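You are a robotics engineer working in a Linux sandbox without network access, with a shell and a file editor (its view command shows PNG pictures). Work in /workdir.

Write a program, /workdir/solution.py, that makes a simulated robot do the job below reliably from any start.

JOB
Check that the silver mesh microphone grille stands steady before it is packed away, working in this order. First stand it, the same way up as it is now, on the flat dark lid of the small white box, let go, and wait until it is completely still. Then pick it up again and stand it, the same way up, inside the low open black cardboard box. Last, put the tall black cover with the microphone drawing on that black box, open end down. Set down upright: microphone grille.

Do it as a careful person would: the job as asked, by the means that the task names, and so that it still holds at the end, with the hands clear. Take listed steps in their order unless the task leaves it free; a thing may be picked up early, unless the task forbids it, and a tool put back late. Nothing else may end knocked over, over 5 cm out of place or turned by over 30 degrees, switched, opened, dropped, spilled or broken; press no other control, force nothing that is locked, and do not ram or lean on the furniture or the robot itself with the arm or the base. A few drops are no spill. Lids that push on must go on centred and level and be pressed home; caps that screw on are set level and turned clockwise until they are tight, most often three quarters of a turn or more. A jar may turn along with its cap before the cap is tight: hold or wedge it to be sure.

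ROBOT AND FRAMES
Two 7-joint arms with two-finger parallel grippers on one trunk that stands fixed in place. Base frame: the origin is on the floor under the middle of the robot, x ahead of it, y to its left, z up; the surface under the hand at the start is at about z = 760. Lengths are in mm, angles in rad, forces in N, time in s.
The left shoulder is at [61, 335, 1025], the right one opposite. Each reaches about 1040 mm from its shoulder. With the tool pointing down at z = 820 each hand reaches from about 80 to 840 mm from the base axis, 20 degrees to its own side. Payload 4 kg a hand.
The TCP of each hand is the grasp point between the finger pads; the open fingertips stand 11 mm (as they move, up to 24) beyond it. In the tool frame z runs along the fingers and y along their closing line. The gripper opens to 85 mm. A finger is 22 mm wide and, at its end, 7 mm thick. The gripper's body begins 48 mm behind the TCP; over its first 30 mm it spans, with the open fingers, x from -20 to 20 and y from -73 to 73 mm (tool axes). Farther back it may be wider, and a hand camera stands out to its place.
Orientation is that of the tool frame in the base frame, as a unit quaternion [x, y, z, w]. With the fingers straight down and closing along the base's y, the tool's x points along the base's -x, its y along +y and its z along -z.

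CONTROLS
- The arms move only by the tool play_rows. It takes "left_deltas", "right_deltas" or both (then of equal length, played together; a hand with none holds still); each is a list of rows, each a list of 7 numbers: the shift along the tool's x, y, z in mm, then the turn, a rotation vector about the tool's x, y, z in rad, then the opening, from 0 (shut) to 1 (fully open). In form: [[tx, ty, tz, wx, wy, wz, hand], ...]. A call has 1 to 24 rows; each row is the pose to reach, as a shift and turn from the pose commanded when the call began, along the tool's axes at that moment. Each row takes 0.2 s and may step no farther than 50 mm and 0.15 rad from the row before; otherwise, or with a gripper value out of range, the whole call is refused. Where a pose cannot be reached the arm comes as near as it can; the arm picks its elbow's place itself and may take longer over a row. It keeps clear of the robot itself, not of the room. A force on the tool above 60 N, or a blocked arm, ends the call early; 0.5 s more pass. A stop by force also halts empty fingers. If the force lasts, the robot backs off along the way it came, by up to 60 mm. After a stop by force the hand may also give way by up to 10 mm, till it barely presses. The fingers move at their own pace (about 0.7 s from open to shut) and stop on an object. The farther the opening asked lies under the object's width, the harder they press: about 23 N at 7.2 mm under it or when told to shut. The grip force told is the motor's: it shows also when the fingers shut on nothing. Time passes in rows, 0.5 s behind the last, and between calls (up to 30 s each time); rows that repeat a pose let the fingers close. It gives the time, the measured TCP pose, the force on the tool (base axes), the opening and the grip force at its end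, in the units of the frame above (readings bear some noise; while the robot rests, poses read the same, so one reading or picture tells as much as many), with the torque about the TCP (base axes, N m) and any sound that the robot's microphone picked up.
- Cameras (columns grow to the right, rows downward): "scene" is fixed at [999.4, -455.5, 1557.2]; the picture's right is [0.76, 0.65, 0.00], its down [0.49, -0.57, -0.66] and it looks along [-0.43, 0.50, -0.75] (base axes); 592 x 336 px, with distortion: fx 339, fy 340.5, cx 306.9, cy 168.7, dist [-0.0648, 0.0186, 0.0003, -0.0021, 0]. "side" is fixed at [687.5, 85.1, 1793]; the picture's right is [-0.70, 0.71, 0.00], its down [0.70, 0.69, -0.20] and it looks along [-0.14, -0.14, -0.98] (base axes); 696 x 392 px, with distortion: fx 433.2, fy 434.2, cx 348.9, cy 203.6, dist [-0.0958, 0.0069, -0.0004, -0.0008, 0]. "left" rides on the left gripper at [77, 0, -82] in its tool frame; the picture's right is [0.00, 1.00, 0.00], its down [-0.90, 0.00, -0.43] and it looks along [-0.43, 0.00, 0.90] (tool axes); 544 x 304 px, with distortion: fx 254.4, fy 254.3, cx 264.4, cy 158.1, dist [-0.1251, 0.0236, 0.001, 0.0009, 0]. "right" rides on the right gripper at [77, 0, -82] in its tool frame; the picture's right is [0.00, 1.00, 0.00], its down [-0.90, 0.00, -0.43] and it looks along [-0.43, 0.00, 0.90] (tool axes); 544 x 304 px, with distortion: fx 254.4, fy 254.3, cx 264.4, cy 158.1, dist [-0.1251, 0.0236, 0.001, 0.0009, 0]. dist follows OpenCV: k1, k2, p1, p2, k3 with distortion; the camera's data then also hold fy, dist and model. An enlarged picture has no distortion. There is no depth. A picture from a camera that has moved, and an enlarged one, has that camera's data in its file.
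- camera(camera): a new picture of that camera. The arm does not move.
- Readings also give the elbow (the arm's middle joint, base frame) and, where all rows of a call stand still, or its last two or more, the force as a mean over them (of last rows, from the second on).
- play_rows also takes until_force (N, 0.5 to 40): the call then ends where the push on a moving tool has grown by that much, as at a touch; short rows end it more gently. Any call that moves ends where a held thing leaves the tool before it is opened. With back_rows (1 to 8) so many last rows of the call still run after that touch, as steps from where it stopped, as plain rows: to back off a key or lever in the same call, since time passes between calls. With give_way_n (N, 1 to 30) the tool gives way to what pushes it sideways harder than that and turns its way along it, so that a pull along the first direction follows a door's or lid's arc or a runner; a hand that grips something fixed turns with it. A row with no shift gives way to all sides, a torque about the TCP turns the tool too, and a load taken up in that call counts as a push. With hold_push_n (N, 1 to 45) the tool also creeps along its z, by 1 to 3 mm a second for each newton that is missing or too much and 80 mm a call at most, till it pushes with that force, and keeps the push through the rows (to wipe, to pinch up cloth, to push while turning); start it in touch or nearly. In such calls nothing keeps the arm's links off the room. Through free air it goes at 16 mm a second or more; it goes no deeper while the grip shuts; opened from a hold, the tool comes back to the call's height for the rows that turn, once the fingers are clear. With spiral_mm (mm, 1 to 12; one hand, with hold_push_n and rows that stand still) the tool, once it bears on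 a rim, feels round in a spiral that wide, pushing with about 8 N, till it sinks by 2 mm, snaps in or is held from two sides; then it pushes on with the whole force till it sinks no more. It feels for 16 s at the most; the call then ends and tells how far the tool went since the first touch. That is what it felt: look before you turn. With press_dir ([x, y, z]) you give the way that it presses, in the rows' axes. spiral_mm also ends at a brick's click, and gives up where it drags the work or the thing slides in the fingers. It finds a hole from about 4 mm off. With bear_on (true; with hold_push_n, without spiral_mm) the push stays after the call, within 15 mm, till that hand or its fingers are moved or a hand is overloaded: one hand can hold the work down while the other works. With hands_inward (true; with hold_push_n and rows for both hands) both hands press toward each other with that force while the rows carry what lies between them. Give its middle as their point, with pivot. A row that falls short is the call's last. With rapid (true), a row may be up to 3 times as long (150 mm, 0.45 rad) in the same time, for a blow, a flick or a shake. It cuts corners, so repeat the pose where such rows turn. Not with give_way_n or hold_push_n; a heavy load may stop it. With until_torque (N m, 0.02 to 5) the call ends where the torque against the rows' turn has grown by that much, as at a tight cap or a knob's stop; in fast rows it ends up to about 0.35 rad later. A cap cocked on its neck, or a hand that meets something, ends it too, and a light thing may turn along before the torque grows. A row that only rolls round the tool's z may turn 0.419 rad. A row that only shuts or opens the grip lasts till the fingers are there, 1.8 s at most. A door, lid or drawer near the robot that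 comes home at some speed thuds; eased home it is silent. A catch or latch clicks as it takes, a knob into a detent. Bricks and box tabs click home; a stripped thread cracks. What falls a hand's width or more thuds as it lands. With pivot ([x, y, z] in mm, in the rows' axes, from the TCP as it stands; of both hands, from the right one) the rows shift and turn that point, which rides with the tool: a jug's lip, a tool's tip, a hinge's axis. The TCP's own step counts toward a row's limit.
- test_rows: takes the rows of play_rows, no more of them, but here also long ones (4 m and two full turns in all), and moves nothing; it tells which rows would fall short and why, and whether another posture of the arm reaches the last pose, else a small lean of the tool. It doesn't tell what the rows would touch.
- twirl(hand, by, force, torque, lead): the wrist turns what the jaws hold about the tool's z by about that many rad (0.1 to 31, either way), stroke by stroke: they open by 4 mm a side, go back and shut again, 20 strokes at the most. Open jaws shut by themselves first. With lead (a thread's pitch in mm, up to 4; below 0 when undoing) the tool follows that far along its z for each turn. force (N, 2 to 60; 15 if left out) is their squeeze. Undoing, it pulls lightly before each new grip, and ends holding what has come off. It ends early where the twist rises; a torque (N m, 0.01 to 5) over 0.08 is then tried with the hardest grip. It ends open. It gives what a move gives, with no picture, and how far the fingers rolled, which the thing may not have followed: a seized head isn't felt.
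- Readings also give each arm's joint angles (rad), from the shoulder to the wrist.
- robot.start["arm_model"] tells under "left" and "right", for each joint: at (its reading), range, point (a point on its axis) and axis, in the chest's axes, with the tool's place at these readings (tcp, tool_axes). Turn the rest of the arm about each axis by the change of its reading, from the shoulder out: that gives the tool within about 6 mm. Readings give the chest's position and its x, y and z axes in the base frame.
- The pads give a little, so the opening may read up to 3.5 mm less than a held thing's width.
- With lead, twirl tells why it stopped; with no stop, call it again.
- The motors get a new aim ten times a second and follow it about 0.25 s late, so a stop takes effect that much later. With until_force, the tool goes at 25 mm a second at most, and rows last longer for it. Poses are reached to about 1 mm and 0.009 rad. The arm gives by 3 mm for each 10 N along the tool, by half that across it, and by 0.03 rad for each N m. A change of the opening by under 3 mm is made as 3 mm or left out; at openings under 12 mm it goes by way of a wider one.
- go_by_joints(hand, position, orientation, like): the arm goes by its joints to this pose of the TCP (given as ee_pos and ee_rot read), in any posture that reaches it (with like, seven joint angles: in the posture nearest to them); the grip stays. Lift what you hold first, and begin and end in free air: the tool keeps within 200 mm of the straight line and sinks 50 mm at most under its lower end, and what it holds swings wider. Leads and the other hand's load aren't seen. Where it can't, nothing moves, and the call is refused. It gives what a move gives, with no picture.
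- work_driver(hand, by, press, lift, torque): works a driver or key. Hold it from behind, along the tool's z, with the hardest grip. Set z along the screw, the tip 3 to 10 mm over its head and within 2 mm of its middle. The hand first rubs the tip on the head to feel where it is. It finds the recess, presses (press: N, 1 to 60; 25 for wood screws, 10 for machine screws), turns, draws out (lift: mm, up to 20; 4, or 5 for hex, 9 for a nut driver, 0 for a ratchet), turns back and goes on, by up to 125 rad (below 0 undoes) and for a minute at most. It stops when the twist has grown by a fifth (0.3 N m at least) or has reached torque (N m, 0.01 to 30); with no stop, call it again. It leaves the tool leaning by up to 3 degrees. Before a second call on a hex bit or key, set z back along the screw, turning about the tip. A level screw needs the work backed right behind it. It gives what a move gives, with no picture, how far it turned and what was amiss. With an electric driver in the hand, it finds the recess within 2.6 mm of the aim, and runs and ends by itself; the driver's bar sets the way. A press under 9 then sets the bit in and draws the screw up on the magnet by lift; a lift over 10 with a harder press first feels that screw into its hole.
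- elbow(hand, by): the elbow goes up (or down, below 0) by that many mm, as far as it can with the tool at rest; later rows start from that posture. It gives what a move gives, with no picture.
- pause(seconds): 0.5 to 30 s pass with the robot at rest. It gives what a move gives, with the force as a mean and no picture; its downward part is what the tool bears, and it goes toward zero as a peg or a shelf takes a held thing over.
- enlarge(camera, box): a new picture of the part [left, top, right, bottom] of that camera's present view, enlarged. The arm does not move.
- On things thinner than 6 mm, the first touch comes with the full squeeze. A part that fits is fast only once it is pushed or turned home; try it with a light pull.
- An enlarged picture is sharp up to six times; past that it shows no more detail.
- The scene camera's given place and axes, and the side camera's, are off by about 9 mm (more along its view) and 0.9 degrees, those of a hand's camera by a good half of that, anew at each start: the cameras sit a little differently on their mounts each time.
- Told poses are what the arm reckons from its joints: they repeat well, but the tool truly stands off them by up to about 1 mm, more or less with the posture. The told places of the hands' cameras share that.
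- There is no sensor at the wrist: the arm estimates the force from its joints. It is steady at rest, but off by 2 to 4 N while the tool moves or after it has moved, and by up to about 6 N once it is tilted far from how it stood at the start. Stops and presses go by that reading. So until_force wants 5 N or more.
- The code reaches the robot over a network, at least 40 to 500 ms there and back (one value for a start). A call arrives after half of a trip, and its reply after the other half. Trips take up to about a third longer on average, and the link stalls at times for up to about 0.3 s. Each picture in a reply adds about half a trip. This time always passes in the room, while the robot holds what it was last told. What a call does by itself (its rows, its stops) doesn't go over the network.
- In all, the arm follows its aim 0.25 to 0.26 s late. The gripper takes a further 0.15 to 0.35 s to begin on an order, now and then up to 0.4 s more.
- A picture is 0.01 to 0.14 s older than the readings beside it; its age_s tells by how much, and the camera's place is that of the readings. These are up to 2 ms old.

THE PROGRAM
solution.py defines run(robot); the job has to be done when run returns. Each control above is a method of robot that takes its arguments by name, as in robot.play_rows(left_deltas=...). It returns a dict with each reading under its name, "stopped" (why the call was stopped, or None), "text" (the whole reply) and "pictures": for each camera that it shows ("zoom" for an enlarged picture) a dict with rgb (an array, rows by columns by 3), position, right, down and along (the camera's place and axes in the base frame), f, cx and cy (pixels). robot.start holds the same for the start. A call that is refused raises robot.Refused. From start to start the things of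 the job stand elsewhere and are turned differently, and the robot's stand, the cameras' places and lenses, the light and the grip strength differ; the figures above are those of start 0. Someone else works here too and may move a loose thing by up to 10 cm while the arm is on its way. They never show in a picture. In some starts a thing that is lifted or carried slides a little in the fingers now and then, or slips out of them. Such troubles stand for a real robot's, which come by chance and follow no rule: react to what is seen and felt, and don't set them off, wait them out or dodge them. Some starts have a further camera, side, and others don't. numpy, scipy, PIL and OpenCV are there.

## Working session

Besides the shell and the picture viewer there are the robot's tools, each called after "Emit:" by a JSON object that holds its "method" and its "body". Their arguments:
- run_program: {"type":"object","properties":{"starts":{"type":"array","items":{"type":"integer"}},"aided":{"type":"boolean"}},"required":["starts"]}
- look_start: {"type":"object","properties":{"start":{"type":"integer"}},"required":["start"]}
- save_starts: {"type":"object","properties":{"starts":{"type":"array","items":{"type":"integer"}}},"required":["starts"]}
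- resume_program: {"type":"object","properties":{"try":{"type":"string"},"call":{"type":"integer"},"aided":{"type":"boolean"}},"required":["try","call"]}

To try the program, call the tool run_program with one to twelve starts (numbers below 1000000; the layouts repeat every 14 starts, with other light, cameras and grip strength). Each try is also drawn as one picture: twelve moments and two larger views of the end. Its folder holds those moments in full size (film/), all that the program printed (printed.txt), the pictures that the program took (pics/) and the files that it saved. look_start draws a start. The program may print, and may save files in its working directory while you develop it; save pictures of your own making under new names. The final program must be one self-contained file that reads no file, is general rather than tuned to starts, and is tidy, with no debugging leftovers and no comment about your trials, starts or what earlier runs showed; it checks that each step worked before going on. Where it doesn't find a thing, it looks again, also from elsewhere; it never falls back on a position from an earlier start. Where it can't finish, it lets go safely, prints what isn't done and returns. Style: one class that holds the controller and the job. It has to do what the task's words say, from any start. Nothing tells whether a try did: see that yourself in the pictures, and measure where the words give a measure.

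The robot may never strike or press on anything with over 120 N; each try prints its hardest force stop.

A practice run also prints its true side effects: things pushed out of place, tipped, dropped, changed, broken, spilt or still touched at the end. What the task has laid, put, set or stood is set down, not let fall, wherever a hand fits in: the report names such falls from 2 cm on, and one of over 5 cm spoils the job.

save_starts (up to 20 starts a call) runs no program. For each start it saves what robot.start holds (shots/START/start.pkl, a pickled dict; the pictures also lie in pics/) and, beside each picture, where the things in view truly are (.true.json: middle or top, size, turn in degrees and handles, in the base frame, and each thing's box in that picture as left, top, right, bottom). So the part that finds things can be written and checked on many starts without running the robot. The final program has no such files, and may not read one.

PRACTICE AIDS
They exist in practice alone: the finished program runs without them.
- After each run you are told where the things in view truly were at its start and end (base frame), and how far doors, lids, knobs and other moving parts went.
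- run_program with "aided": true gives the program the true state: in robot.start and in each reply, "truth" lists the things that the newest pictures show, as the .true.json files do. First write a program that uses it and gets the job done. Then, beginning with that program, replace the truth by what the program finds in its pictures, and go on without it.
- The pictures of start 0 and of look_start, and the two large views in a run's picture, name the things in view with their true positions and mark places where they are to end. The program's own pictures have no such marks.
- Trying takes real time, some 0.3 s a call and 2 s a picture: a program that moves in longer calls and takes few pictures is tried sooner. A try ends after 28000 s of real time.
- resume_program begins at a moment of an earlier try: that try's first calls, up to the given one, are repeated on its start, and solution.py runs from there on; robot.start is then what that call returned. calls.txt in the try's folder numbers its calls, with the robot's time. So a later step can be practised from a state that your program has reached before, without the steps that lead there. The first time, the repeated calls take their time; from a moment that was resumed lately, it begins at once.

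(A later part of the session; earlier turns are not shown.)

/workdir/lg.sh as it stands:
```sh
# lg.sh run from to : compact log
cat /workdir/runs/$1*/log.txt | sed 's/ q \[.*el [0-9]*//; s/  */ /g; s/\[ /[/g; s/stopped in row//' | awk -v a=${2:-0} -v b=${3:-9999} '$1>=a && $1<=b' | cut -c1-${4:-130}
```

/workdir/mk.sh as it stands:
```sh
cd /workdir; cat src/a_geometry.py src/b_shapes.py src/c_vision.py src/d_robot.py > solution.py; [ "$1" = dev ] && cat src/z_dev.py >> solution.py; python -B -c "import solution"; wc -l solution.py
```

```bash
cd /workdir && sh lg.sh 037_start46 120 300 150 | grep -v "go_b\|w 8[45]"
```

```text
125 237.2 paus [729.2 -175. 972.1] az -24 t 55 F [1.2, 1.3, -1.5] w 70.0 6.7 
134 237.2 load cover pic 9 [661.1 -143.8 847. ] err [-1.4 -0.3 1.4 2. 55.9 56. ] shift [-8.4 0.2 -6. ] [0. 3.8 -0.5]
135 245.8 play [729.3 -174.4 993.8] az -25 t 55 F [1.4, 0.7, -2.6] w 70.0 6.2 
136 247.9 play [635.9 -197.2 995.9] az -24 t 55 F [2.2, 1.9, -1.4] w 70.0 6.1 
137 251.5 play [636.7 -197.2 936.8] az -24 t 55 F [3.2, 0.7, 2.1] w 70.0 6.1 
138 253.4 paus [636.6 -197.2 936.7] az -24 t 55 F [3.0, 0.7, 2.4] w 70.0 5.8 
139 255.5 play [614.3 -186.5 939.6] az -24 t 55 F [3.5, 0.5, 5.1] w 70.0 7.1 
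140 257.4 paus [614.1 -186.5 939.5] az -24 t 55 F [3.2, 0.5, 4.8] w 70.5 6.7 
141 259.5 play [591.2 -176.3 938.8] az -24 t 55 F [2.8, 2.2, 5.5] w 70.5 7.1 
142 261.6 play [567.9 -165.4 934.8] az -24 t 55 F [1.9, 2.9, 5.3] w 70.5 7.8 
143 263.7 play [544.3 -156.4 926.9] az -24 t 55 F [2.2, 2.2, 2.6] w 70.5 7.6 
144 265.7 play [523.1 -147.3 914.2] az -24 t 55 F [1.9, 0.5, 0.1] w 70.0 6.5 
145 267.6 paus [523.1 -147.2 914.2] az -24 t 55 F [2.1, 0.7, 0.1] w 70.0 7.2 
146 269.6 play [505.3 -138.5 905.6] az -24 t 55 F [2.9, 1.2, -0.6] w 70.0 7.4 
147 271.8 play [494.6 -133.2 897.1] az -24 t 55 F [1.9, -0.3, -1.1] w 70.0 7.1 STOP  6 (left hand): the force on the tool changed by as much as was as
152 278.9 ===== cover_box
157 288.1 see black box pic 11 [943.2 -43.4 760. ] err [0.2 1.6 0. -0.1 0. 0. ] m 1.00 0.68 0.00
162 298.3 see cover pic 13 [539.1 -152.7 760. ] err [0.1 1.3 0. -0.3 0. 0. ] m 1.00 0.59 0.00
165 302.4 see cover pic 14 [539. -152.6 760. ] err [0. 1.4 0. -0.2 0. 0. ] m 1.00 0.60 0.00
167 306.4 see cover pic 15 [539.3 -152.6 760. ] err [0.3 1.4 0. -0.6 0. 0. ] m 0.83 0.62 0.03
168 308.9 play [503.2 -137.2 871.5] az -23 t 55 F [1.2, 1.2, -1.0] w 70.5 5.8 
172 313.4 play [503.1 -137.5 882.9] az -23 t 55 F [1.0, 0.3, -1.7] w 70.0 7.7 
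178 313.4 load cover pic 24 [534.5 -151.1 759.2] err [1.1 0. -0.8 -0.7 0.4 0. ] shift [-5.2 -0. -12.2] [0. -0.4 0.1]
178 313.4 PRINT Setback: the cover did not come up
179 320.2 paus [503.1 -137.5 882.8] az -23 t 55 F [1.1, 0.1, -0.6] w 70.0 7.2 
182 320.2 load cover pic 27 [534.5 -151.1 759.1] err [1.1 0. -0.9 -0.7 0.4 0. ] shift [0. 0. 0.] [0. 0. 0.]
183 324.2 play [508.2 -138.9 882.6] az -23 t 55 F [0.1, 0.3, 0.6] w 70.0 7.5 
193 339.7 see black box pic 29 [943. -43.3 760. ] err [0. 1.7 0. -0. 0. 0. ] m 1.00 0.67 0.00
198 350.2 see cover pic 31 [538.9 -151.8 760. ] err [0.9 1.2 0. 0. 0. 0. ] m 1.00 0.58 0.00
201 354.5 see cover pic 32 [538.8 -152. 760. ] err [0.8 1. 0. 0. 0. 0. ] m 1.00 0.60 0.00
203 358.2 see cover pic 33 [538.7 -152.1 760. ] err [0.7 0.9 0. -0.3 0. 0. ] m 0.83 0.62 0.04
204 360.7 play [503.3 -137.8 871.4] az -23 t 55 F [0.6, 0.2, -0.4] w 70.5 5.1 
208 364.6 play [503. -137.8 882.5] az -23 t 55 F [1.3, 0.9, -1.2] w 70.5 5.5 
211 364.6 load cover pic 39 [538.3 -152.7 771. ] err [0.5 1.2 0. -0.3 0.2 0. ] shift [0. 0. 0.] [0. 0. 0.]
212 368.6 play [502.2 -138.2 971.7] az -23 t 55 F [1.3, 1.5, -2.4] w 70.5 5.7 
213 371.9 play [729.1 -174.8 971.9] az -25 t 55 F [0.4, 1.9, -1.5] w 70.5 5.5 
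219 371.9 load cover pic 45 [759.6 -189.2 857.8] err [0.7 1.6 -0.3 -0. 3. 3. ] shift [-5.4 0. -2.9] [-0. 3.2 0.1]
221 371.9 see black box pic 47 [943.1 -42.9 760. ] err [0.1 2.1 0. -0.1 0. 0. ] m 1.00 0.73 0.08
222 382.2 play [816. 14.8 972.2] az -25 t 58 F [2.2, 1.6, -1.3] w 70.5 5.7 
225 382.2 load cover pic 50 [852.3 -2.1 860.1] err [0.1 1.1 0.1 -0.1 0.2 0. ] shift [0. 0. 0.] [0. 0. 0.]
226 387.5 play [907.4 -26.3 945.2] az -25 t 58 F [1.5, 0.7, -0.8] w 70.5 6.1 
227 389.4 play [888.7 -36.2 935.3] az -38 t 63 F [0.6, 1.9, -0.1] w 70.5 5.3 
233 389.4 load cover pic 56 [937.1 -43.6 823.1] err [1.7 0.6 -1.5 0. 7.8 8. ] shift [-0.7 -1. -3.8] [-0. 1. 0.1]
234 396.6 play [887.7 -35.1 923.9] az -38 t 63 F [0.4, 2.4, 0.0] w 70.5 5.5 
235 398.2 play [893.5 -38.5 923.5] az -38 t 63 F [1.2, 2.0, -0.6] w 70.5 5.4 
236 399.9 play [901.6 -42.7 923.3] az -37 t 59 F [1.5, 1.8, -0.8] w 70.5 5.7 
237 401.4 play [904. -36.8 924.4] az -37 t 60 F [0.9, 1.4, -0.7] w 70.5 5.6 
238 403.8 play [909.1 -23.9 919.9] az -25 t 59 F [0.2, 1.5, -1.2] w 70.5 5.1 
239 405.8 play [909. -24. 908.9] az -25 t 59 F [0.2, 0.9, 0.0] w 70.5 5.5 
245 405.8 load cover pic 62 [943.9 -40.2 794.6] err [0.8 1.1 -0.4 -0.4 1. 1. ] shift [-2. 0.3 1.2] [-0. 0.8 -0.6]
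246 413.6 play [909.9 -25.4 877.6] az -25 t 60 F [1.9, 1.9, 2.1] w 70.5 6.1 
247 415.5 paus [909.7 -25.4 877.6] az -24 t 60 F [1.3, 2.2, 2.5] w 70.5 5.9 
250 415.5 load cover pic 65 [947.2 -42.7 764.3] err [1.8 0.5 0.3 -0.8 0.5 0. ] shift [0. 0. -0.] [0. 0. 0.]
256 426.9 see cover pic 66 [944.4 -43.3 766.5] err [-0.7 0.8 2.4 -0.7 0.9 0. ] m 1.00 0.72 0.00
```

```bash
cd /workdir; sh mk.sh dev
```

```text
1092 solution.py
```

Emit:
{"method": "run_program", "body": {"starts": [54,55,56,57,58,59,60,61,62,63,64,65], "aided": true}}

```text
start 54: the program ran to its end; ended at 354 s after 254 calls; force stops 0; side effects: none; picture: runs/038_start54/film.png
truly, at the start (base frame, mm): microphone grille middle [351.0, 171.0, 787.0], turned -150.0 degrees; cable box lid middle [868.0, -38.0, 807.0], turned -112.0 degrees; microphone box top [893.0, 55.0, 764.0], turned -115.0 degrees; microphone box lid middle [482.0, -70.0, 823.0], turned 139.0 degrees; microphone box middle [893.0, 55.0, 785.0], turned -115.0 degrees; music keyboard cord middle [621.0, -37.0, 768.0]; top c piano key middle [662.0, 96.0, 783.0], turned to -0.0 degrees (shut 0.0, open 4.0); high b piano key middle [671.0, 113.0, 783.0], turned to -0.0 degrees (shut 0.0, open 4.0); high a piano key middle [681.0, 133.0, 783.0], turned to -0.0 degrees (shut 0.0, open 4.0); high g piano key middle [693.0, 150.0, 783.0], turned to -0.0 degrees (shut 0.0, open 4.0); high a sharp piano key middle [697.0, 108.0, 787.0], turned to -0.0 degrees (shut 0.0, open 4.0); high f piano key middle [709.0, 164.0, 783.0], turned to -0.0 degrees (shut 0.0, open 4.0); high g sharp piano key middle [710.0, 125.0, 787.0], turned to -0.0 degrees (shut 0.0, open 4.0); high e piano key middle [720.0,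 179.0, 783.0], turned to -0.0 degrees (shut 0.0, open 4.0); high f sharp piano key middle [722.0, 141.0, 787.0], turned to -0.0 degrees (shut 0.0, open 4.0); high d piano key middle [730.0, 199.0, 783.0], turned to -0.0 degrees (shut 0.0, open 4.0)
truly, at the end (base frame, mm): microphone grille middle [883.0, 65.0, 791.0], turned -81.0 degrees; cable box lid middle [868.0, -38.0, 807.0], turned -112.0 degrees; microphone box top [896.0, 56.0, 764.0], turned -115.0 degrees; microphone box lid middle [898.0, 56.0, 827.0], turned -115.0 degrees; microphone box middle [896.0, 56.0, 785.0], turned -115.0 degrees; high a piano key middle [681.0, 133.0, 783.0], turned to -0.0 degrees (shut 0.0, open 4.0); high g piano key middle [693.0, 150.0, 783.0], turned to -0.0 degrees (shut 0.0, open 4.0); high b piano key middle [671.0, 113.0, 783.0], turned to -0.0 degrees (shut 0.0, open 4.0); high a sharp piano key middle [697.0, 108.0, 787.0], turned to -0.0 degrees (shut 0.0, open 4.0); top c piano key middle [662.0, 96.0, 783.0], turned to -0.0 degrees (shut 0.0, open 4.0); high g sharp piano key middle [710.0, 125.0, 787.0], turned to -0.0 degrees (shut 0.0, open 4.0); high f piano key middle [709.0, 164.0, 783.0], turned to -0.0 degrees (shut 0.0, open 4.0); high f sharp piano key middle [722.0, 141.0, 787.0], turned to -0.0 degrees (shut 0.0, open 4.0); high e piano key middle [720.0, 179.0, 783.0], turned to -0.0 degrees (shut 0.0, open 4.0); high d piano key middle [730.0, 199.0, 783.0], turned to -0.0 degrees (shut 0.0, open 4.0); high d sharp piano key middle [746.0, 174.0, 787.0], turned to -0.0 degrees (shut 0.0, open 4.0)
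truly, parts that move: top c piano key turns from 0 (shut) to 4 (open) degrees: -0 at the start, -0 to -0 on the way, -0 at the end; high b piano key turns from 0 (shut) to 4 (open) degrees: -0 at the start, -0 to -0 on the way, -0 at the end; high a piano key turns from 0 (shut) to 4 (open) degrees: -0 at the start, -0 to -0 on the way, -0 at the end; high g piano key turns from 0 (shut) to 4 (open) degrees: -0 at the start, -0 to -0 on the way, -0 at the end; high a sharp piano key turns from 0 (shut) to 4 (open) degrees: -0 at the start, -0 to -0 on the way, -0 at the end; high f piano key turns from 0 (shut) to 4 (open) degrees: -0 at the start, -0 to -0 on the way, -0 at the end; high g sharp piano key turns from 0 (shut) to 4 (open) degrees: -0 at the start, -0 to -0 on the way, -0 at the end; high e piano key turns from 0 (shut) to 4 (open) degrees: -0 at the start, -0 to -0 on the way, -0 at the end
Setback: the hand did not get through: stopped in row 7 (left hand): the held thing left the tool; the commanded pose is now the measured one
Setback: the cover does not show in the fingers
Done: the grille stood steady and is packed under its cover.

start 55: the program ran to its end; ended at 225 s after 168 calls; force stops 0; side effects: none; picture: runs/038_start55/film.png
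truly, at the start (base frame, mm): microphone grille middle [285.0, -6.0, 787.0], turned -7.0 degrees; cable box lid middle [868.0, -138.0, 807.0], turned -112.0 degrees; microphone box top [893.0, -45.0, 764.0], turned -115.0 degrees; microphone box lid middle [478.0, -126.0, 823.0], turned -1.0 degrees; microphone box middle [893.0, -45.0, 785.0], turned -115.0 degrees; earphone case lid middle [430.0, 400.0, 779.0], turned to -0.0 degrees (shut 0.0, open 120.0); music keyboard cord middle [621.0, -137.0, 768.0]; earphone case middle [430.0, 400.0, 766.0], turned -90.0 degrees; high a piano key middle [681.0, 33.0, 783.0], turned to -0.0 degrees (shut 0.0, open 4.0); high b piano key middle [671.0, 13.0, 783.0], turned to -0.0 degrees (shut 0.0, open 4.0); top c piano key middle [662.0, -4.0, 783.0], turned to -0.0 degrees (shut 0.0, open 4.0); high g piano key middle [693.0, 50.0, 783.0], turned to -0.0 degrees (shut 0.0, open 4.0); mouse pad middle [653.0, 284.0, 761.0], turned -118.0 degrees; sticky note middle [834.0, 251.0, 1002.0], turned -112.0 degrees; high f piano key middle [709.0, 64.0, 783.0], turned to -0.0 degrees (shut 0.0, open 4.0); high e piano key middle [720.0, 79.0, 783.0], turned to -0.0 degrees (shut 0.0, open 4.0)
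truly, at the end (base frame, mm): microphone grille middle [884.0, -39.0, 791.0], turned 76.0 degrees; cable box lid middle [868.0, -138.0, 807.0], turned -112.0 degrees; microphone box top [898.0, -44.0, 764.0], turned -115.0 degrees; microphone box lid middle [898.0, -44.0, 827.0], turned 65.0 degrees; microphone box middle [898.0, -44.0, 785.0], turned -115.0 degrees; high a piano key middle [681.0, 33.0, 783.0], turned to -0.0 degrees (shut 0.0, open 4.0); high g piano key middle [693.0, 50.0, 783.0], turned to -0.0 degrees (shut 0.0, open 4.0); high b piano key middle [671.0, 13.0, 783.0], turned to -0.0 degrees (shut 0.0, open 4.0); high a sharp piano key middle [697.0, 8.0, 787.0], turned to -0.0 degrees (shut 0.0, open 4.0); high g sharp piano key middle [710.0, 25.0, 787.0], turned to -0.0 degrees (shut 0.0, open 4.0); high f piano key middle [709.0, 64.0, 783.0], turned to -0.0 degrees (shut 0.0, open 4.0); top c piano key middle [662.0, -4.0, 783.0], turned to -0.0 degrees (shut 0.0, open 4.0); high f sharp piano key middle [722.0, 41.0, 787.0], turned to -0.0 degrees (shut 0.0, open 4.0); high e piano key middle [720.0, 79.0, 783.0], turned to -0.0 degrees (shut 0.0, open 4.0); high d piano key middle [730.0, 99.0, 783.0], turned to -0.0 degrees (shut 0.0, open 4.0); high d sharp piano key middle [746.0, 74.0, 787.0], turned to -0.0 degrees (shut 0.0, open 4.0)
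truly, parts that move: earphone case lid turns from 0 (shut) to 120 (open) degrees: -0 at the start, -0 to -0 on the way, -0 at the end; high a piano key turns from 0 (shut) to 4 (open) degrees: -0 at the start, -0 to -0 on the way, -0 at the end; high b piano key turns from 0 (shut) to 4 (open) degrees: -0 at the start, -0 to -0 on the way, -0 at the end; top c piano key turns from 0 (shut) to 4 (open) degrees: -0 at the start, -0 to -0 on the way, -0 at the end; high g piano key turns from 0 (shut) to 4 (open) degrees: -0 at the start, -0 to -0 on the way, -0 at the end; high f piano key turns from 0 (shut) to 4 (open) degrees: -0 at the start, -0 to -0 on the way, -0 at the end; high e piano key turns from 0 (shut) to 4 (open) degrees: -0 at the start, -0 to -0 on the way, -0 at the end; high a sharp piano key turns from 0 (shut) to 4 (open) degrees: -0 at the start, -0 to -0 on the way, -0 at the end
Done: the grille stood steady and is packed under its cover.

start 56: the program ran to its end; ended at 253 s after 166 calls; force stops 0; side effects: none; picture: runs/038_start56/film.png
truly, at the start (base frame, mm): microphone grille middle [462.0, 9.0, 787.0], turned -81.0 degrees; cable box lid middle [868.0, -88.0, 807.0], turned -112.0 degrees; microphone box top [893.0, 5.0, 764.0], turned -115.0 degrees; microphone box lid middle [480.0, -93.0, 823.0], turned -113.0 degrees; microphone box middle [893.0, 5.0, 785.0], turned -115.0 degrees; high a piano key middle [681.0, 83.0, 783.0], turned to -0.0 degrees (shut 0.0, open 4.0); high g piano key middle [693.0, 100.0, 783.0], turned to -0.0 degrees (shut 0.0, open 4.0); high b piano key middle [671.0, 63.0, 783.0], turned to -0.0 degrees (shut 0.0, open 4.0); top c piano key middle [662.0, 46.0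, 783.0], turned to -0.0 degrees (shut 0.0, open 4.0); mouse pad middle [653.0, 334.0, 761.0], turned -118.0 degrees; high f piano key middle [709.0, 114.0, 783.0], turned to -0.0 degrees (shut 0.0, open 4.0); sticky note middle [834.0, 301.0, 1002.0], turned -112.0 degrees; high e piano key middle [720.0, 129.0, 783.0], turned to -0.0 degrees (shut 0.0, open 4.0); music keyboard cord middle [621.0, -87.0, 768.0]; high d piano key middle [730.0, 149.0, 783.0], turned to -0.0 degrees (shut 0.0, open 4.0); high a sharp piano key middle [697.0, 58.0, 787.0], turned to -0.0 degrees (shut 0.0, open 4.0)
truly, at the end (base frame, mm): microphone grille middle [883.0, 13.0, 791.0], turned -28.0 degrees; cable box lid middle [868.0, -88.0, 807.0], turned -112.0 degrees; microphone box top [896.0, 7.0, 764.0], turned -115.0 degrees; microphone box lid middle [897.0, 6.0, 827.0], turned -115.0 degrees; microphone box middle [896.0, 7.0, 785.0], turned -115.0 degrees; high a piano key middle [681.0, 83.0, 783.0], turned to -0.0 degrees (shut 0.0, open 4.0); high g piano key middle [693.0, 100.0, 783.0], turned to -0.0 degrees (shut 0.0, open 4.0); high b piano key middle [671.0, 63.0, 783.0], turned to -0.0 degrees (shut 0.0, open 4.0); high a sharp piano key middle [697.0, 58.0, 787.0], turned to -0.0 degrees (shut 0.0, open 4.0); high g sharp piano key middle [710.0, 75.0, 787.0], turned to -0.0 degrees (shut 0.0, open 4.0); top c piano key middle [662.0, 46.0, 783.0], turned to -0.0 degrees (shut 0.0, open 4.0); high f piano key middle [709.0, 114.0, 783.0], turned to -0.0 degrees (shut 0.0, open 4.0); high f sharp piano key middle [722.0, 91.0, 787.0], turned to -0.0 degrees (shut 0.0, open 4.0); high e piano key middle [720.0, 129.0, 783.0], turned to -0.0 degrees (shut 0.0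, open 4.0); high d piano key middle [730.0, 149.0, 783.0], turned to -0.0 degrees (shut 0.0, open 4.0); high d sharp piano key middle [746.0, 124.0, 787.0], turned to -0.0 degrees (shut 0.0, open 4.0)
truly, parts that move: high a piano key turns from 0 (shut) to 4 (open) degrees: -0 at the start, -0 to -0 on the way, -0 at the end; high g piano key turns from 0 (shut) to 4 (open) degrees: -0 at the start, -0 to -0 on the way, -0 at the end; high b piano key turns from 0 (shut) to 4 (open) degrees: -0 at the start, -0 to -0 on the way, -0 at the end; top c piano key turns from 0 (shut) to 4 (open) degrees: -0 at the start, -0 to -0 on the way, -0 at the end; high f piano key turns from 0 (shut) to 4 (open) degrees: -0 at the start, -0 to -0 on the way, -0 at the end; high e piano key turns from 0 (shut) to 4 (open) degrees: -0 at the start, -0 to -0 on the way, -0 at the end; high d piano key turns from 0 (shut) to 4 (open) degrees: -0 at the start, -0 to -0 on the way, -0 at the end; high a sharp piano key turns from 0 (shut) to 4 (open) degrees: -0 at the start, -0 to -0 on the way, -0 at the end
Done: the grille stood steady and is packed under its cover.

start 57: the program ran to its end; ended at 225 s after 158 calls; force stops 0; side effects: none; picture: runs/038_start57/film.png
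truly, at the start (base frame, mm): microphone grille middle [332.0, 6.0, 787.0], turned 163.0 degrees; cable box lid middle [868.0, -138.0, 807.0], turned -112.0 degrees; microphone box top [893.0, -45.0, 764.0], turned -115.0 degrees; microphone box lid middle [488.0, -244.0, 823.0], turned -22.0 degrees; microphone box middle [893.0, -45.0, 785.0], turned -115.0 degrees; high b piano key middle [671.0, 13.0, 783.0], turned to -0.0 degrees (shut 0.0, open 4.0); top c piano key middle [662.0, -4.0, 783.0], turned to -0.0 degrees (shut 0.0, open 4.0); high a piano key middle [681.0, 33.0, 783.0], turned to -0.0 degrees (shut 0.0, open 4.0); high g piano key middle [693.0, 50.0, 783.0], turned to -0.0 degrees (shut 0.0, open 4.0); earphone case lid middle [430.0, 400.0, 779.0], turned to -0.0 degrees (shut 0.0, open 120.0); high f piano key middle [709.0, 64.0, 783.0], turned to -0.0 degrees (shut 0.0, open 4.0); high a sharp piano key middle [697.0, 8.0, 787.0], turned to -0.0 degrees (shut 0.0, open 4.0); high e piano key middle [720.0, 79.0, 783.0], turned to -0.0 degrees (shut 0.0, open 4.0); high g sharp piano key middle [710.0, 25.0, 787.0], turned to -0.0 degrees (shut 0.0, open 4.0); mouse pad middle [653.0, 284.0, 761.0], turned -118.0 degrees; high d piano key middle [730.0, 99.0, 783.0], turned to -0.0 degrees (shut 0.0, open 4.0)
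truly, at the end (base frame, mm): microphone grille middle [884.0, -36.0, 791.0], turned -129.0 degrees; cable box lid middle [868.0, -138.0, 807.0], turned -112.0 degrees; microphone box top [898.0, -44.0, 764.0], turned -115.0 degrees; microphone box lid middle [898.0, -44.0, 827.0], turned 65.0 degrees; microphone box middle [898.0, -44.0, 785.0], turned -115.0 degrees; high a piano key middle [681.0, 33.0, 783.0], turned to -0.0 degrees (shut 0.0, open 4.0); high g piano key middle [693.0, 50.0, 783.0], turned to -0.0 degrees (shut 0.0, open 4.0); high b piano key middle [671.0, 13.0, 783.0], turned to -0.0 degrees (shut 0.0, open 4.0); high a sharp piano key middle [697.0, 8.0, 787.0], turned to -0.0 degrees (shut 0.0, open 4.0); high g sharp piano key middle [710.0, 25.0, 787.0], turned to -0.0 degrees (shut 0.0, open 4.0); top c piano key middle [662.0, -4.0, 783.0], turned to -0.0 degrees (shut 0.0, open 4.0); high f piano key middle [709.0, 64.0, 783.0], turned to -0.0 degrees (shut 0.0, open 4.0); high f sharp piano key middle [722.0, 41.0, 787.0], turned to -0.0 degrees (shut 0.0, open 4.0); high e piano key middle [720.0, 79.0, 783.0], turned to -0.0 degrees (shut 0.0, open 4.0); high d piano key middle [730.0, 99.0, 783.0], turned to -0.0 degrees (shut 0.0, open 4.0); high d sharp piano key middle [746.0, 74.0, 787.0], turned to -0.0 degrees (shut 0.0, open 4.0)
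truly, parts that move: high b piano key turns from 0 (shut) to 4 (open) degrees: -0 at the start, -0 to -0 on the way, -0 at the end; top c piano key turns from 0 (shut) to 4 (open) degrees: -0 at the start, -0 to -0 on the way, -0 at the end; high a piano key turns from 0 (shut) to 4 (open) degrees: -0 at the start, -0 to -0 on the way, -0 at the end; high g piano key turns from 0 (shut) to 4 (open) degrees: -0 at the start, -0 to -0 on the way, -0 at the end; earphone case lid turns from 0 (shut) to 120 (open) degrees: -0 at the start, -0 to -0 on the way, -0 at the end; high f piano key turns from 0 (shut) to 4 (open) degrees: -0 at the start, -0 to -0 on the way, -0 at the end; high a sharp piano key turns from 0 (shut) to 4 (open) degrees: -0 at the start, -0 to -0 on the way, -0 at the end; high e piano key turns from 0 (shut) to 4 (open) degrees: -0 at the start, -0 to -0 on the way, -0 at the end
Done: the grille stood steady and is packed under its cover.

start 58: the program ran to its end; ended at 248 s after 165 calls; force stops 0; side effects: none; picture: runs/038_start58/film.png
truly, at the start (base frame, mm): microphone grille middle [247.0, 193.0, 787.0], turned 7.0 degrees; cable box lid middle [868.0, -88.0, 807.0], turned -112.0 degrees; microphone box top [893.0, 5.0, 764.0], turned -115.0 degrees; microphone box lid middle [496.0, -96.0, 823.0], turned 71.0 degrees; microphone box middle [893.0, 5.0, 785.0], turned -115.0 degrees; music keyboard cord middle [621.0, -87.0, 768.0]; top c piano key middle [662.0, 46.0, 783.0], turned to -0.0 degrees (shut 0.0, open 4.0); high b piano key middle [671.0, 63.0, 783.0], turned to -0.0 degrees (shut 0.0, open 4.0); high a piano key middle [681.0, 83.0, 783.0], turned to -0.0 degrees (shut 0.0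, open 4.0); earphone case lid middle [430.0, 450.0, 779.0], turned to -0.0 degrees (shut 0.0, open 120.0); high g piano key middle [693.0, 100.0, 783.0], turned to -0.0 degrees (shut 0.0, open 4.0); high f piano key middle [709.0, 114.0, 783.0], turned to -0.0 degrees (shut 0.0, open 4.0); earphone case middle [430.0, 450.0, 766.0], turned -90.0 degrees; high a sharp piano key middle [697.0, 58.0, 787.0], turned to -0.0 degrees (shut 0.0, open 4.0); high g sharp piano key middle [710.0, 75.0, 787.0], turned to -0.0 degrees (shut 0.0, open 4.0); high e piano key middle [720.0, 129.0, 783.0], turned to -0.0 degrees (shut 0.0, open 4.0)
truly, at the end (base frame, mm): microphone grille middle [884.0, 14.0, 791.0], turned 98.0 degrees; cable box lid middle [868.0, -88.0, 807.0], turned -112.0 degrees; microphone box top [897.0, 7.0, 764.0], turned -115.0 degrees; microphone box lid middle [896.0, 6.0, 827.0], turned 65.0 degrees; microphone box middle [897.0, 7.0, 785.0], turned -115.0 degrees; high a piano key middle [681.0, 83.0, 783.0], turned to -0.0 degrees (shut 0.0, open 4.0); high g piano key middle [693.0, 100.0, 783.0], turned to -0.0 degrees (shut 0.0, open 4.0); high b piano key middle [671.0, 63.0, 783.0], turned to -0.0 degrees (shut 0.0, open 4.0); high a sharp piano key middle [697.0, 58.0, 787.0], turned to -0.0 degrees (shut 0.0, open 4.0); high g sharp piano key middle [710.0, 75.0, 787.0], turned to -0.0 degrees (shut 0.0, open 4.0); top c piano key middle [662.0, 46.0, 783.0], turned to -0.0 degrees (shut 0.0, open 4.0); high f piano key middle [709.0, 114.0, 783.0], turned to -0.0 degrees (shut 0.0, open 4.0); high f sharp piano key middle [722.0, 91.0, 787.0], turned to -0.0 degrees (shut 0.0, open 4.0); high e piano key middle [720.0, 129.0, 783.0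], turned to -0.0 degrees (shut 0.0, open 4.0); high d piano key middle [730.0, 149.0, 783.0], turned to -0.0 degrees (shut 0.0, open 4.0); high d sharp piano key middle [746.0, 124.0, 787.0], turned to -0.0 degrees (shut 0.0, open 4.0)
truly, parts that move: top c piano key turns from 0 (shut) to 4 (open) degrees: -0 at the start, -0 to -0 on the way, -0 at the end; high b piano key turns from 0 (shut) to 4 (open) degrees: -0 at the start, -0 to -0 on the way, -0 at the end; high a piano key turns from 0 (shut) to 4 (open) degrees: -0 at the start, -0 to -0 on the way, -0 at the end; earphone case lid turns from 0 (shut) to 120 (open) degrees: -0 at the start, -0 to -0 on the way, -0 at the end; high g piano key turns from 0 (shut) to 4 (open) degrees: -0 at the start, -0 to -0 on the way, -0 at the end; high f piano key turns from 0 (shut) to 4 (open) degrees: -0 at the start, -0 to -0 on the way, -0 at the end; high a sharp piano key turns from 0 (shut) to 4 (open) degrees: -0 at the start, -0 to -0 on the way, -0 at the end; high g sharp piano key turns from 0 (shut) to 4 (open) degrees: -0 at the start, -0 to -0 on the way, -0 at the end
Done: the grille stood steady and is packed under its cover.

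start 59: the program ran to its end; ended at 220 s after 168 calls; force stops 0; side effects: none; picture: runs/038_start59/film.png
truly, at the start (base frame, mm): microphone grille middle [526.0, 42.0, 787.0], turned -144.0 degrees; cable box lid middle [868.0, -88.0, 807.0], turned -112.0 degrees; microphone box top [893.0, 5.0, 764.0], turned -115.0 degrees; microphone box lid middle [483.0, -177.0, 823.0], turned 164.0 degrees; microphone box middle [893.0, 5.0, 785.0], turned -115.0 degrees; music keyboard cord middle [621.0, -87.0, 768.0]; top c piano key middle [662.0, 46.0, 783.0], turned to -0.0 degrees (shut 0.0, open 4.0); high b piano key middle [671.0, 63.0, 783.0], turned to -0.0 degrees (shut 0.0, open 4.0); high a piano key middle [681.0, 83.0, 783.0], turned to -0.0 degrees (shut 0.0, open 4.0); earphone case lid middle [430.0, 450.0, 779.0], turned to -0.0 degrees (shut 0.0, open 120.0); high g piano key middle [693.0, 100.0, 783.0], turned to -0.0 degrees (shut 0.0, open 4.0); sticky note middle [834.0, 301.0, 1002.0], turned -112.0 degrees; high f piano key middle [709.0, 114.0, 783.0], turned to -0.0 degrees (shut 0.0, open 4.0); high a sharp piano key middle [697.0, 58.0, 787.0], turned to -0.0 degrees (shut 0.0, open 4.0)
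truly, at the end (base frame, mm): microphone grille middle [884.0, 14.0, 791.0], turned -169.0 degrees; cable box lid middle [868.0, -88.0, 807.0], turned -112.0 degrees; microphone box top [898.0, 7.0, 764.0], turned -115.0 degrees; microphone box lid middle [897.0, 7.0, 827.0], turned -115.0 degrees; microphone box middle [898.0, 7.0, 785.0], turned -115.0 degrees; high a piano key middle [681.0, 83.0, 783.0], turned to -0.0 degrees (shut 0.0, open 4.0); high g piano key middle [693.0, 100.0, 783.0], turned to -0.0 degrees (shut 0.0, open 4.0); high b piano key middle [671.0, 63.0, 783.0], turned to -0.0 degrees (shut 0.0, open 4.0); high a sharp piano key middle [697.0, 58.0, 787.0], turned to -0.0 degrees (shut 0.0, open 4.0); top c piano key middle [662.0, 46.0, 783.0], turned to -0.0 degrees (shut 0.0, open 4.0); high g sharp piano key middle [710.0, 75.0, 787.0], turned to -0.0 degrees (shut 0.0, open 4.0); high f piano key middle [709.0, 114.0, 783.0], turned to -0.0 degrees (shut 0.0, open 4.0); high f sharp piano key middle [722.0, 91.0, 787.0], turned to -0.0 degrees (shut 0.0, open 4.0); high e piano key middle [720.0, 129.0, 783.0], turned to -0.0 degrees (shut 0.0, open 4.0); high d piano key middle [730.0, 149.0, 783.0], turned to -0.0 degrees (shut 0.0, open 4.0); high d sharp piano key middle [746.0, 124.0, 787.0], turned to -0.0 degrees (shut 0.0, open 4.0)
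truly, parts that move: top c piano key turns from 0 (shut) to 4 (open) degrees: -0 at the start, -0 to -0 on the way, -0 at the end; high b piano key turns from 0 (shut) to 4 (open) degrees: -0 at the start, -0 to -0 on the way, -0 at the end; high a piano key turns from 0 (shut) to 4 (open) degrees: -0 at the start, -0 to -0 on the way, -0 at the end; earphone case lid turns from 0 (shut) to 120 (open) degrees: -0 at the start, -0 to -0 on the way, -0 at the end; high g piano key turns from 0 (shut) to 4 (open) degrees: -0 at the start, -0 to -0 on the way, -0 at the end; high f piano key turns from 0 (shut) to 4 (open) degrees: -0 at the start, -0 to -0 on the way, -0 at the end; high a sharp piano key turns from 0 (shut) to 4 (open) degrees: -0 at the start, -0 to -0 on the way, -0 at the end; high g sharp piano key turns from 0 (shut) to 4 (open) degrees: -0 at the start, -0 to -0 on the way, -0 at the end
Done: the grille stood steady and is packed under its cover.

start 60: the program ran to its end; ended at 1840 s after 766 calls; force stops 0; side effects: grille on the floor; picture: runs/038_start60/film.png
truly, at the start (base frame, mm): microphone grille middle [356.0, 57.0, 787.0], turned -65.0 degrees; cable box lid middle [918.0, -138.0, 807.0], turned -112.0 degrees; microphone box top [943.0, -45.0, 764.0], turned -115.0 degrees; microphone box lid middle [543.0, -155.0, 823.0], turned 66.0 degrees; microphone box middle [943.0, -45.0, 785.0], turned -115.0 degrees; music keyboard cord middle [671.0, -137.0, 768.0]; top c piano key middle [712.0, -4.0, 783.0], turned to -0.0 degrees (shut 0.0, open 4.0); high b piano key middle [721.0, 13.0, 783.0], turned to -0.0 degrees (shut 0.0, open 4.0); high a piano key middle [731.0, 33.0, 783.0], turned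 to -0.0 degrees (shut 0.0, open 4.0); high g piano key middle [743.0, 50.0, 783.0], turned to -0.0 degrees (shut 0.0, open 4.0); earphone case lid middle [480.0, 400.0, 779.0], turned to -0.0 degrees (shut 0.0, open 120.0); high a sharp piano key middle [747.0, 8.0, 787.0], turned to -0.0 degrees (shut 0.0, open 4.0); high f piano key middle [759.0, 64.0, 783.0], turned to -0.0 degrees (shut 0.0, open 4.0); high g sharp piano key middle [760.0, 25.0, 787.0], turned to -0.0 degrees (shut 0.0, open 4.0); earphone case middle [480.0, 400.0, 766.0], turned -90.0 degrees; high e piano key middle [770.0, 79.0, 783.0], turned to -0.0 degrees (shut 0.0, open 4.0)
truly, at the end (base frame, mm): microphone grille middle [212.0, 71.0, 71.0], turned 58.0 degrees; cable box lid middle [918.0, -138.0, 807.0], turned -112.0 degrees; microphone box top [943.0, -45.0, 764.0], turned -115.0 degrees; microphone box lid middle [543.0, -155.0, 823.0], turned 66.0 degrees; microphone box middle [943.0, -45.0, 785.0], turned -115.0 degrees; music keyboard cord middle [671.0, -137.0, 768.0]; top c piano key middle [712.0, -4.0, 783.0], turned to -0.0 degrees (shut 0.0, open 4.0); high b piano key middle [721.0, 13.0, 783.0], turned to -0.0 degrees (shut 0.0, open 4.0); high a sharp piano key middle [747.0, 8.0, 787.0], turned to -0.0 degrees (shut 0.0, open 4.0); high a piano key middle [731.0, 33.0, 783.0], turned to -0.0 degrees (shut 0.0, open 4.0); high g sharp piano key middle [760.0, 25.0, 787.0], turned to -0.0 degrees (shut 0.0, open 4.0); high g piano key middle [743.0, 50.0, 783.0], turned to -0.0 degrees (shut 0.0, open 4.0); high f sharp piano key middle [772.0, 41.0, 787.0], turned to -0.0 degrees (shut 0.0, open 4.0); wooden palm rest middle [823.0, -19.0, 770.0], turned -124.0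 degrees; high f piano key middle [759.0, 64.0, 783.0], turned to -0.0 degrees (shut 0.0, open 4.0); cable box middle [918.0, -138.0, 783.0], turned -112.0 degrees
truly, parts that move: top c piano key turns from 0 (shut) to 4 (open) degrees: -0 at the start, -0 to -0 on the way, -0 at the end; high b piano key turns from 0 (shut) to 4 (open) degrees: -0 at the start, -0 to -0 on the way, -0 at the end; high a piano key turns from 0 (shut) to 4 (open) degrees: -0 at the start, -0 to -0 on the way, -0 at the end; high g piano key turns from 0 (shut) to 4 (open) degrees: -0 at the start, -0 to -0 on the way, -0 at the end; earphone case lid turns from 0 (shut) to 120 (open) degrees: -0 at the start, -0 to -0 on the way, -0 at the end; high a sharp piano key turns from 0 (shut) to 4 (open) degrees: -0 at the start, -0 to -0 on the way, -0 at the end; high f piano key turns from 0 (shut) to 4 (open) degrees: -0 at the start, -0 to -0 on the way, -0 at the end; high g sharp piano key turns from 0 (shut) to 4 (open) degrees: -0 at the start, -0 to -0 on the way, -0 at the end
Setback: the hand did not get up: stopped in row 5 (left hand): the held thing left the tool; the commanded pose is now the measured one
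Setback: the grille was not found
Setback: the grille was not found
Setback: the grille was not found
Setback: the grille was not found
Setback: the grille was not found
Setback: the grille was not found
Not done: standing the grille on the white box; standing the grille in the black box; putting the cover on the black box

start 61: the program ran to its end; ended at 223 s after 165 calls; force stops 0; side effects: none; picture: runs/038_start61/film.png
truly, at the start (base frame, mm): microphone grille middle [298.0, 124.0, 787.0], turned 59.0 degrees; cable box lid middle [868.0, -88.0, 807.0], turned -112.0 degrees; microphone box top [893.0, 5.0, 764.0], turned -115.0 degrees; microphone box lid middle [474.0, -152.0, 823.0], turned 165.0 degrees; microphone box middle [893.0, 5.0, 785.0], turned -115.0 degrees; music keyboard cord middle [621.0, -87.0, 768.0]; top c piano key middle [662.0, 46.0, 783.0], turned to -0.0 degrees (shut 0.0, open 4.0); high b piano key middle [671.0, 63.0, 783.0], turned to -0.0 degrees (shut 0.0, open 4.0); high a piano key middle [681.0, 83.0, 783.0], turned to -0.0 degrees (shut 0.0, open 4.0); high g piano key middle [693.0, 100.0, 783.0], turned to -0.0 degrees (shut 0.0, open 4.0); earphone case lid middle [430.0, 450.0, 779.0], turned to -0.0 degrees (shut 0.0, open 120.0); high f piano key middle [709.0, 114.0, 783.0], turned to -0.0 degrees (shut 0.0, open 4.0); high a sharp piano key middle [697.0, 58.0, 787.0], turned to -0.0 degrees (shut 0.0, open 4.0); high g sharp piano key middle [710.0, 75.0, 787.0], turned to -0.0 degrees (shut 0.0, open 4.0); high e piano key middle [720.0, 129.0, 783.0], turned to -0.0 degrees (shut 0.0, open 4.0); earphone case middle [430.0, 450.0, 766.0], turned -90.0 degrees
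truly, at the end (base frame, mm): microphone grille middle [883.0, 13.0, 791.0], turned 154.0 degrees; cable box lid middle [868.0, -88.0, 807.0], turned -112.0 degrees; microphone box top [896.0, 6.0, 764.0], turned -115.0 degrees; microphone box lid middle [896.0, 6.0, 827.0], turned -115.0 degrees; microphone box middle [896.0, 6.0, 785.0], turned -115.0 degrees; high a piano key middle [681.0, 83.0, 783.0], turned to -0.0 degrees (shut 0.0, open 4.0); high g piano key middle [693.0, 100.0, 783.0], turned to -0.0 degrees (shut 0.0, open 4.0); high b piano key middle [671.0, 63.0, 783.0], turned to -0.0 degrees (shut 0.0, open 4.0); high a sharp piano key middle [697.0, 58.0, 787.0], turned to -0.0 degrees (shut 0.0, open 4.0); high g sharp piano key middle [710.0, 75.0, 787.0], turned to -0.0 degrees (shut 0.0, open 4.0); top c piano key middle [662.0, 46.0, 783.0], turned to -0.0 degrees (shut 0.0, open 4.0); high f piano key middle [709.0, 114.0, 783.0], turned to -0.0 degrees (shut 0.0, open 4.0); high f sharp piano key middle [722.0, 91.0, 787.0], turned to -0.0 degrees (shut 0.0, open 4.0); high e piano key middle [720.0, 129.0, 783.0], turned to -0.0 degrees (shut 0.0, open 4.0); high d piano key middle [730.0, 149.0, 783.0], turned to -0.0 degrees (shut 0.0, open 4.0); high d sharp piano key middle [746.0, 124.0, 787.0], turned to -0.0 degrees (shut 0.0, open 4.0)
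truly, parts that move: top c piano key turns from 0 (shut) to 4 (open) degrees: -0 at the start, -0 to -0 on the way, -0 at the end; high b piano key turns from 0 (shut) to 4 (open) degrees: -0 at the start, -0 to -0 on the way, -0 at the end; high a piano key turns from 0 (shut) to 4 (open) degrees: -0 at the start, -0 to -0 on the way, -0 at the end; high g piano key turns from 0 (shut) to 4 (open) degrees: -0 at the start, -0 to -0 on the way, -0 at the end; earphone case lid turns from 0 (shut) to 120 (open) degrees: -0 at the start, -0 to -0 on the way, -0 at the end; high f piano key turns from 0 (shut) to 4 (open) degrees: -0 at the start, -0 to -0 on the way, -0 at the end; high a sharp piano key turns from 0 (shut) to 4 (open) degrees: -0 at the start, -0 to -0 on the way, -0 at the end; high g sharp piano key turns from 0 (shut) to 4 (open) degrees: -0 at the start, -0 to -0 on the way, -0 at the end
Done: the grille stood steady and is packed under its cover.

start 62: the program ran to its end; ended at 255 s after 172 calls; force stops 0; side effects: none; picture: runs/038_start62/film.png
truly, at the start (base frame, mm): microphone grille middle [333.0, -107.0, 787.0], turned -171.0 degrees; cable box lid middle [868.0, -138.0, 807.0], turned -112.0 degrees; microphone box top [893.0, -45.0, 764.0], turned -115.0 degrees; microphone box lid middle [471.0, -168.0, 823.0], turned 78.0 degrees; microphone box middle [893.0, -45.0, 785.0], turned -115.0 degrees; music keyboard cord middle [621.0, -137.0, 768.0]
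truly, at the end (base frame, mm): microphone grille middle [880.0, -36.0, 791.0], turned -111.0 degrees; cable box lid middle [868.0, -138.0, 807.0], turned -112.0 degrees; microphone box top [894.0, -43.0, 764.0], turned -115.0 degrees; microphone box lid middle [895.0, -43.0, 827.0], turned 65.0 degrees; microphone box middle [894.0, -43.0, 785.0], turned -115.0 degrees; high a piano key middle [681.0, 33.0, 783.0], turned to -0.0 degrees (shut 0.0, open 4.0); high g piano key middle [693.0, 50.0, 783.0], turned to -0.0 degrees (shut 0.0, open 4.0); high b piano key middle [671.0, 13.0, 783.0], turned to -0.0 degrees (shut 0.0, open 4.0); high a sharp piano key middle [697.0, 8.0, 787.0], turned to -0.0 degrees (shut 0.0, open 4.0); high g sharp piano key middle [710.0, 25.0, 787.0], turned to -0.0 degrees (shut 0.0, open 4.0); top c piano key middle [662.0, -4.0, 783.0], turned to -0.0 degrees (shut 0.0, open 4.0); high f piano key middle [709.0, 64.0, 783.0], turned to -0.0 degrees (shut 0.0, open 4.0); high f sharp piano key middle [722.0, 41.0, 787.0], turned to -0.0 degrees (shut 0.0, open 4.0); high e piano key middle [720.0, 79.0, 783.0], turned to -0.0 degrees (shut 0.0, open 4.0); high d piano key middle [730.0, 99.0, 783.0], turned to -0.0 degrees (shut 0.0, open 4.0); high d sharp piano key middle [746.0, 74.0, 787.0], turned to -0.0 degrees (shut 0.0, open 4.0)
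truly, parts that move: earphone case lid turns from 0 (shut) to 120 (open) degrees: -0 at the start, -0 to -0 on the way, -0 at the end; high a piano key turns from 0 (shut) to 4 (open) degrees: -0 at the start, -0 to -0 on the way, -0 at the end; high b piano key turns from 0 (shut) to 4 (open) degrees: -0 at the start, -0 to -0 on the way, -0 at the end; top c piano key turns from 0 (shut) to 4 (open) degrees: -0 at the start, -0 to -0 on the way, -0 at the end; high g piano key turns from 0 (shut) to 4 (open) degrees: -0 at the start, -0 to -0 on the way, -0 at the end; high f piano key turns from 0 (shut) to 4 (open) degrees: -0 at the start, -0 to -0 on the way, -0 at the end; high a sharp piano key turns from 0 (shut) to 4 (open) degrees: -0 at the start, -0 to -0 on the way, -0 at the end; high e piano key turns from 0 (shut) to 4 (open) degrees: -0 at the start, -0 to -0 on the way, -0 at the end
Done: the grille stood steady and is packed under its cover.

start 63: the program ran to its end; ended at 258 s after 197 calls; force stops 0; side effects: none; picture: runs/038_start63/film.png
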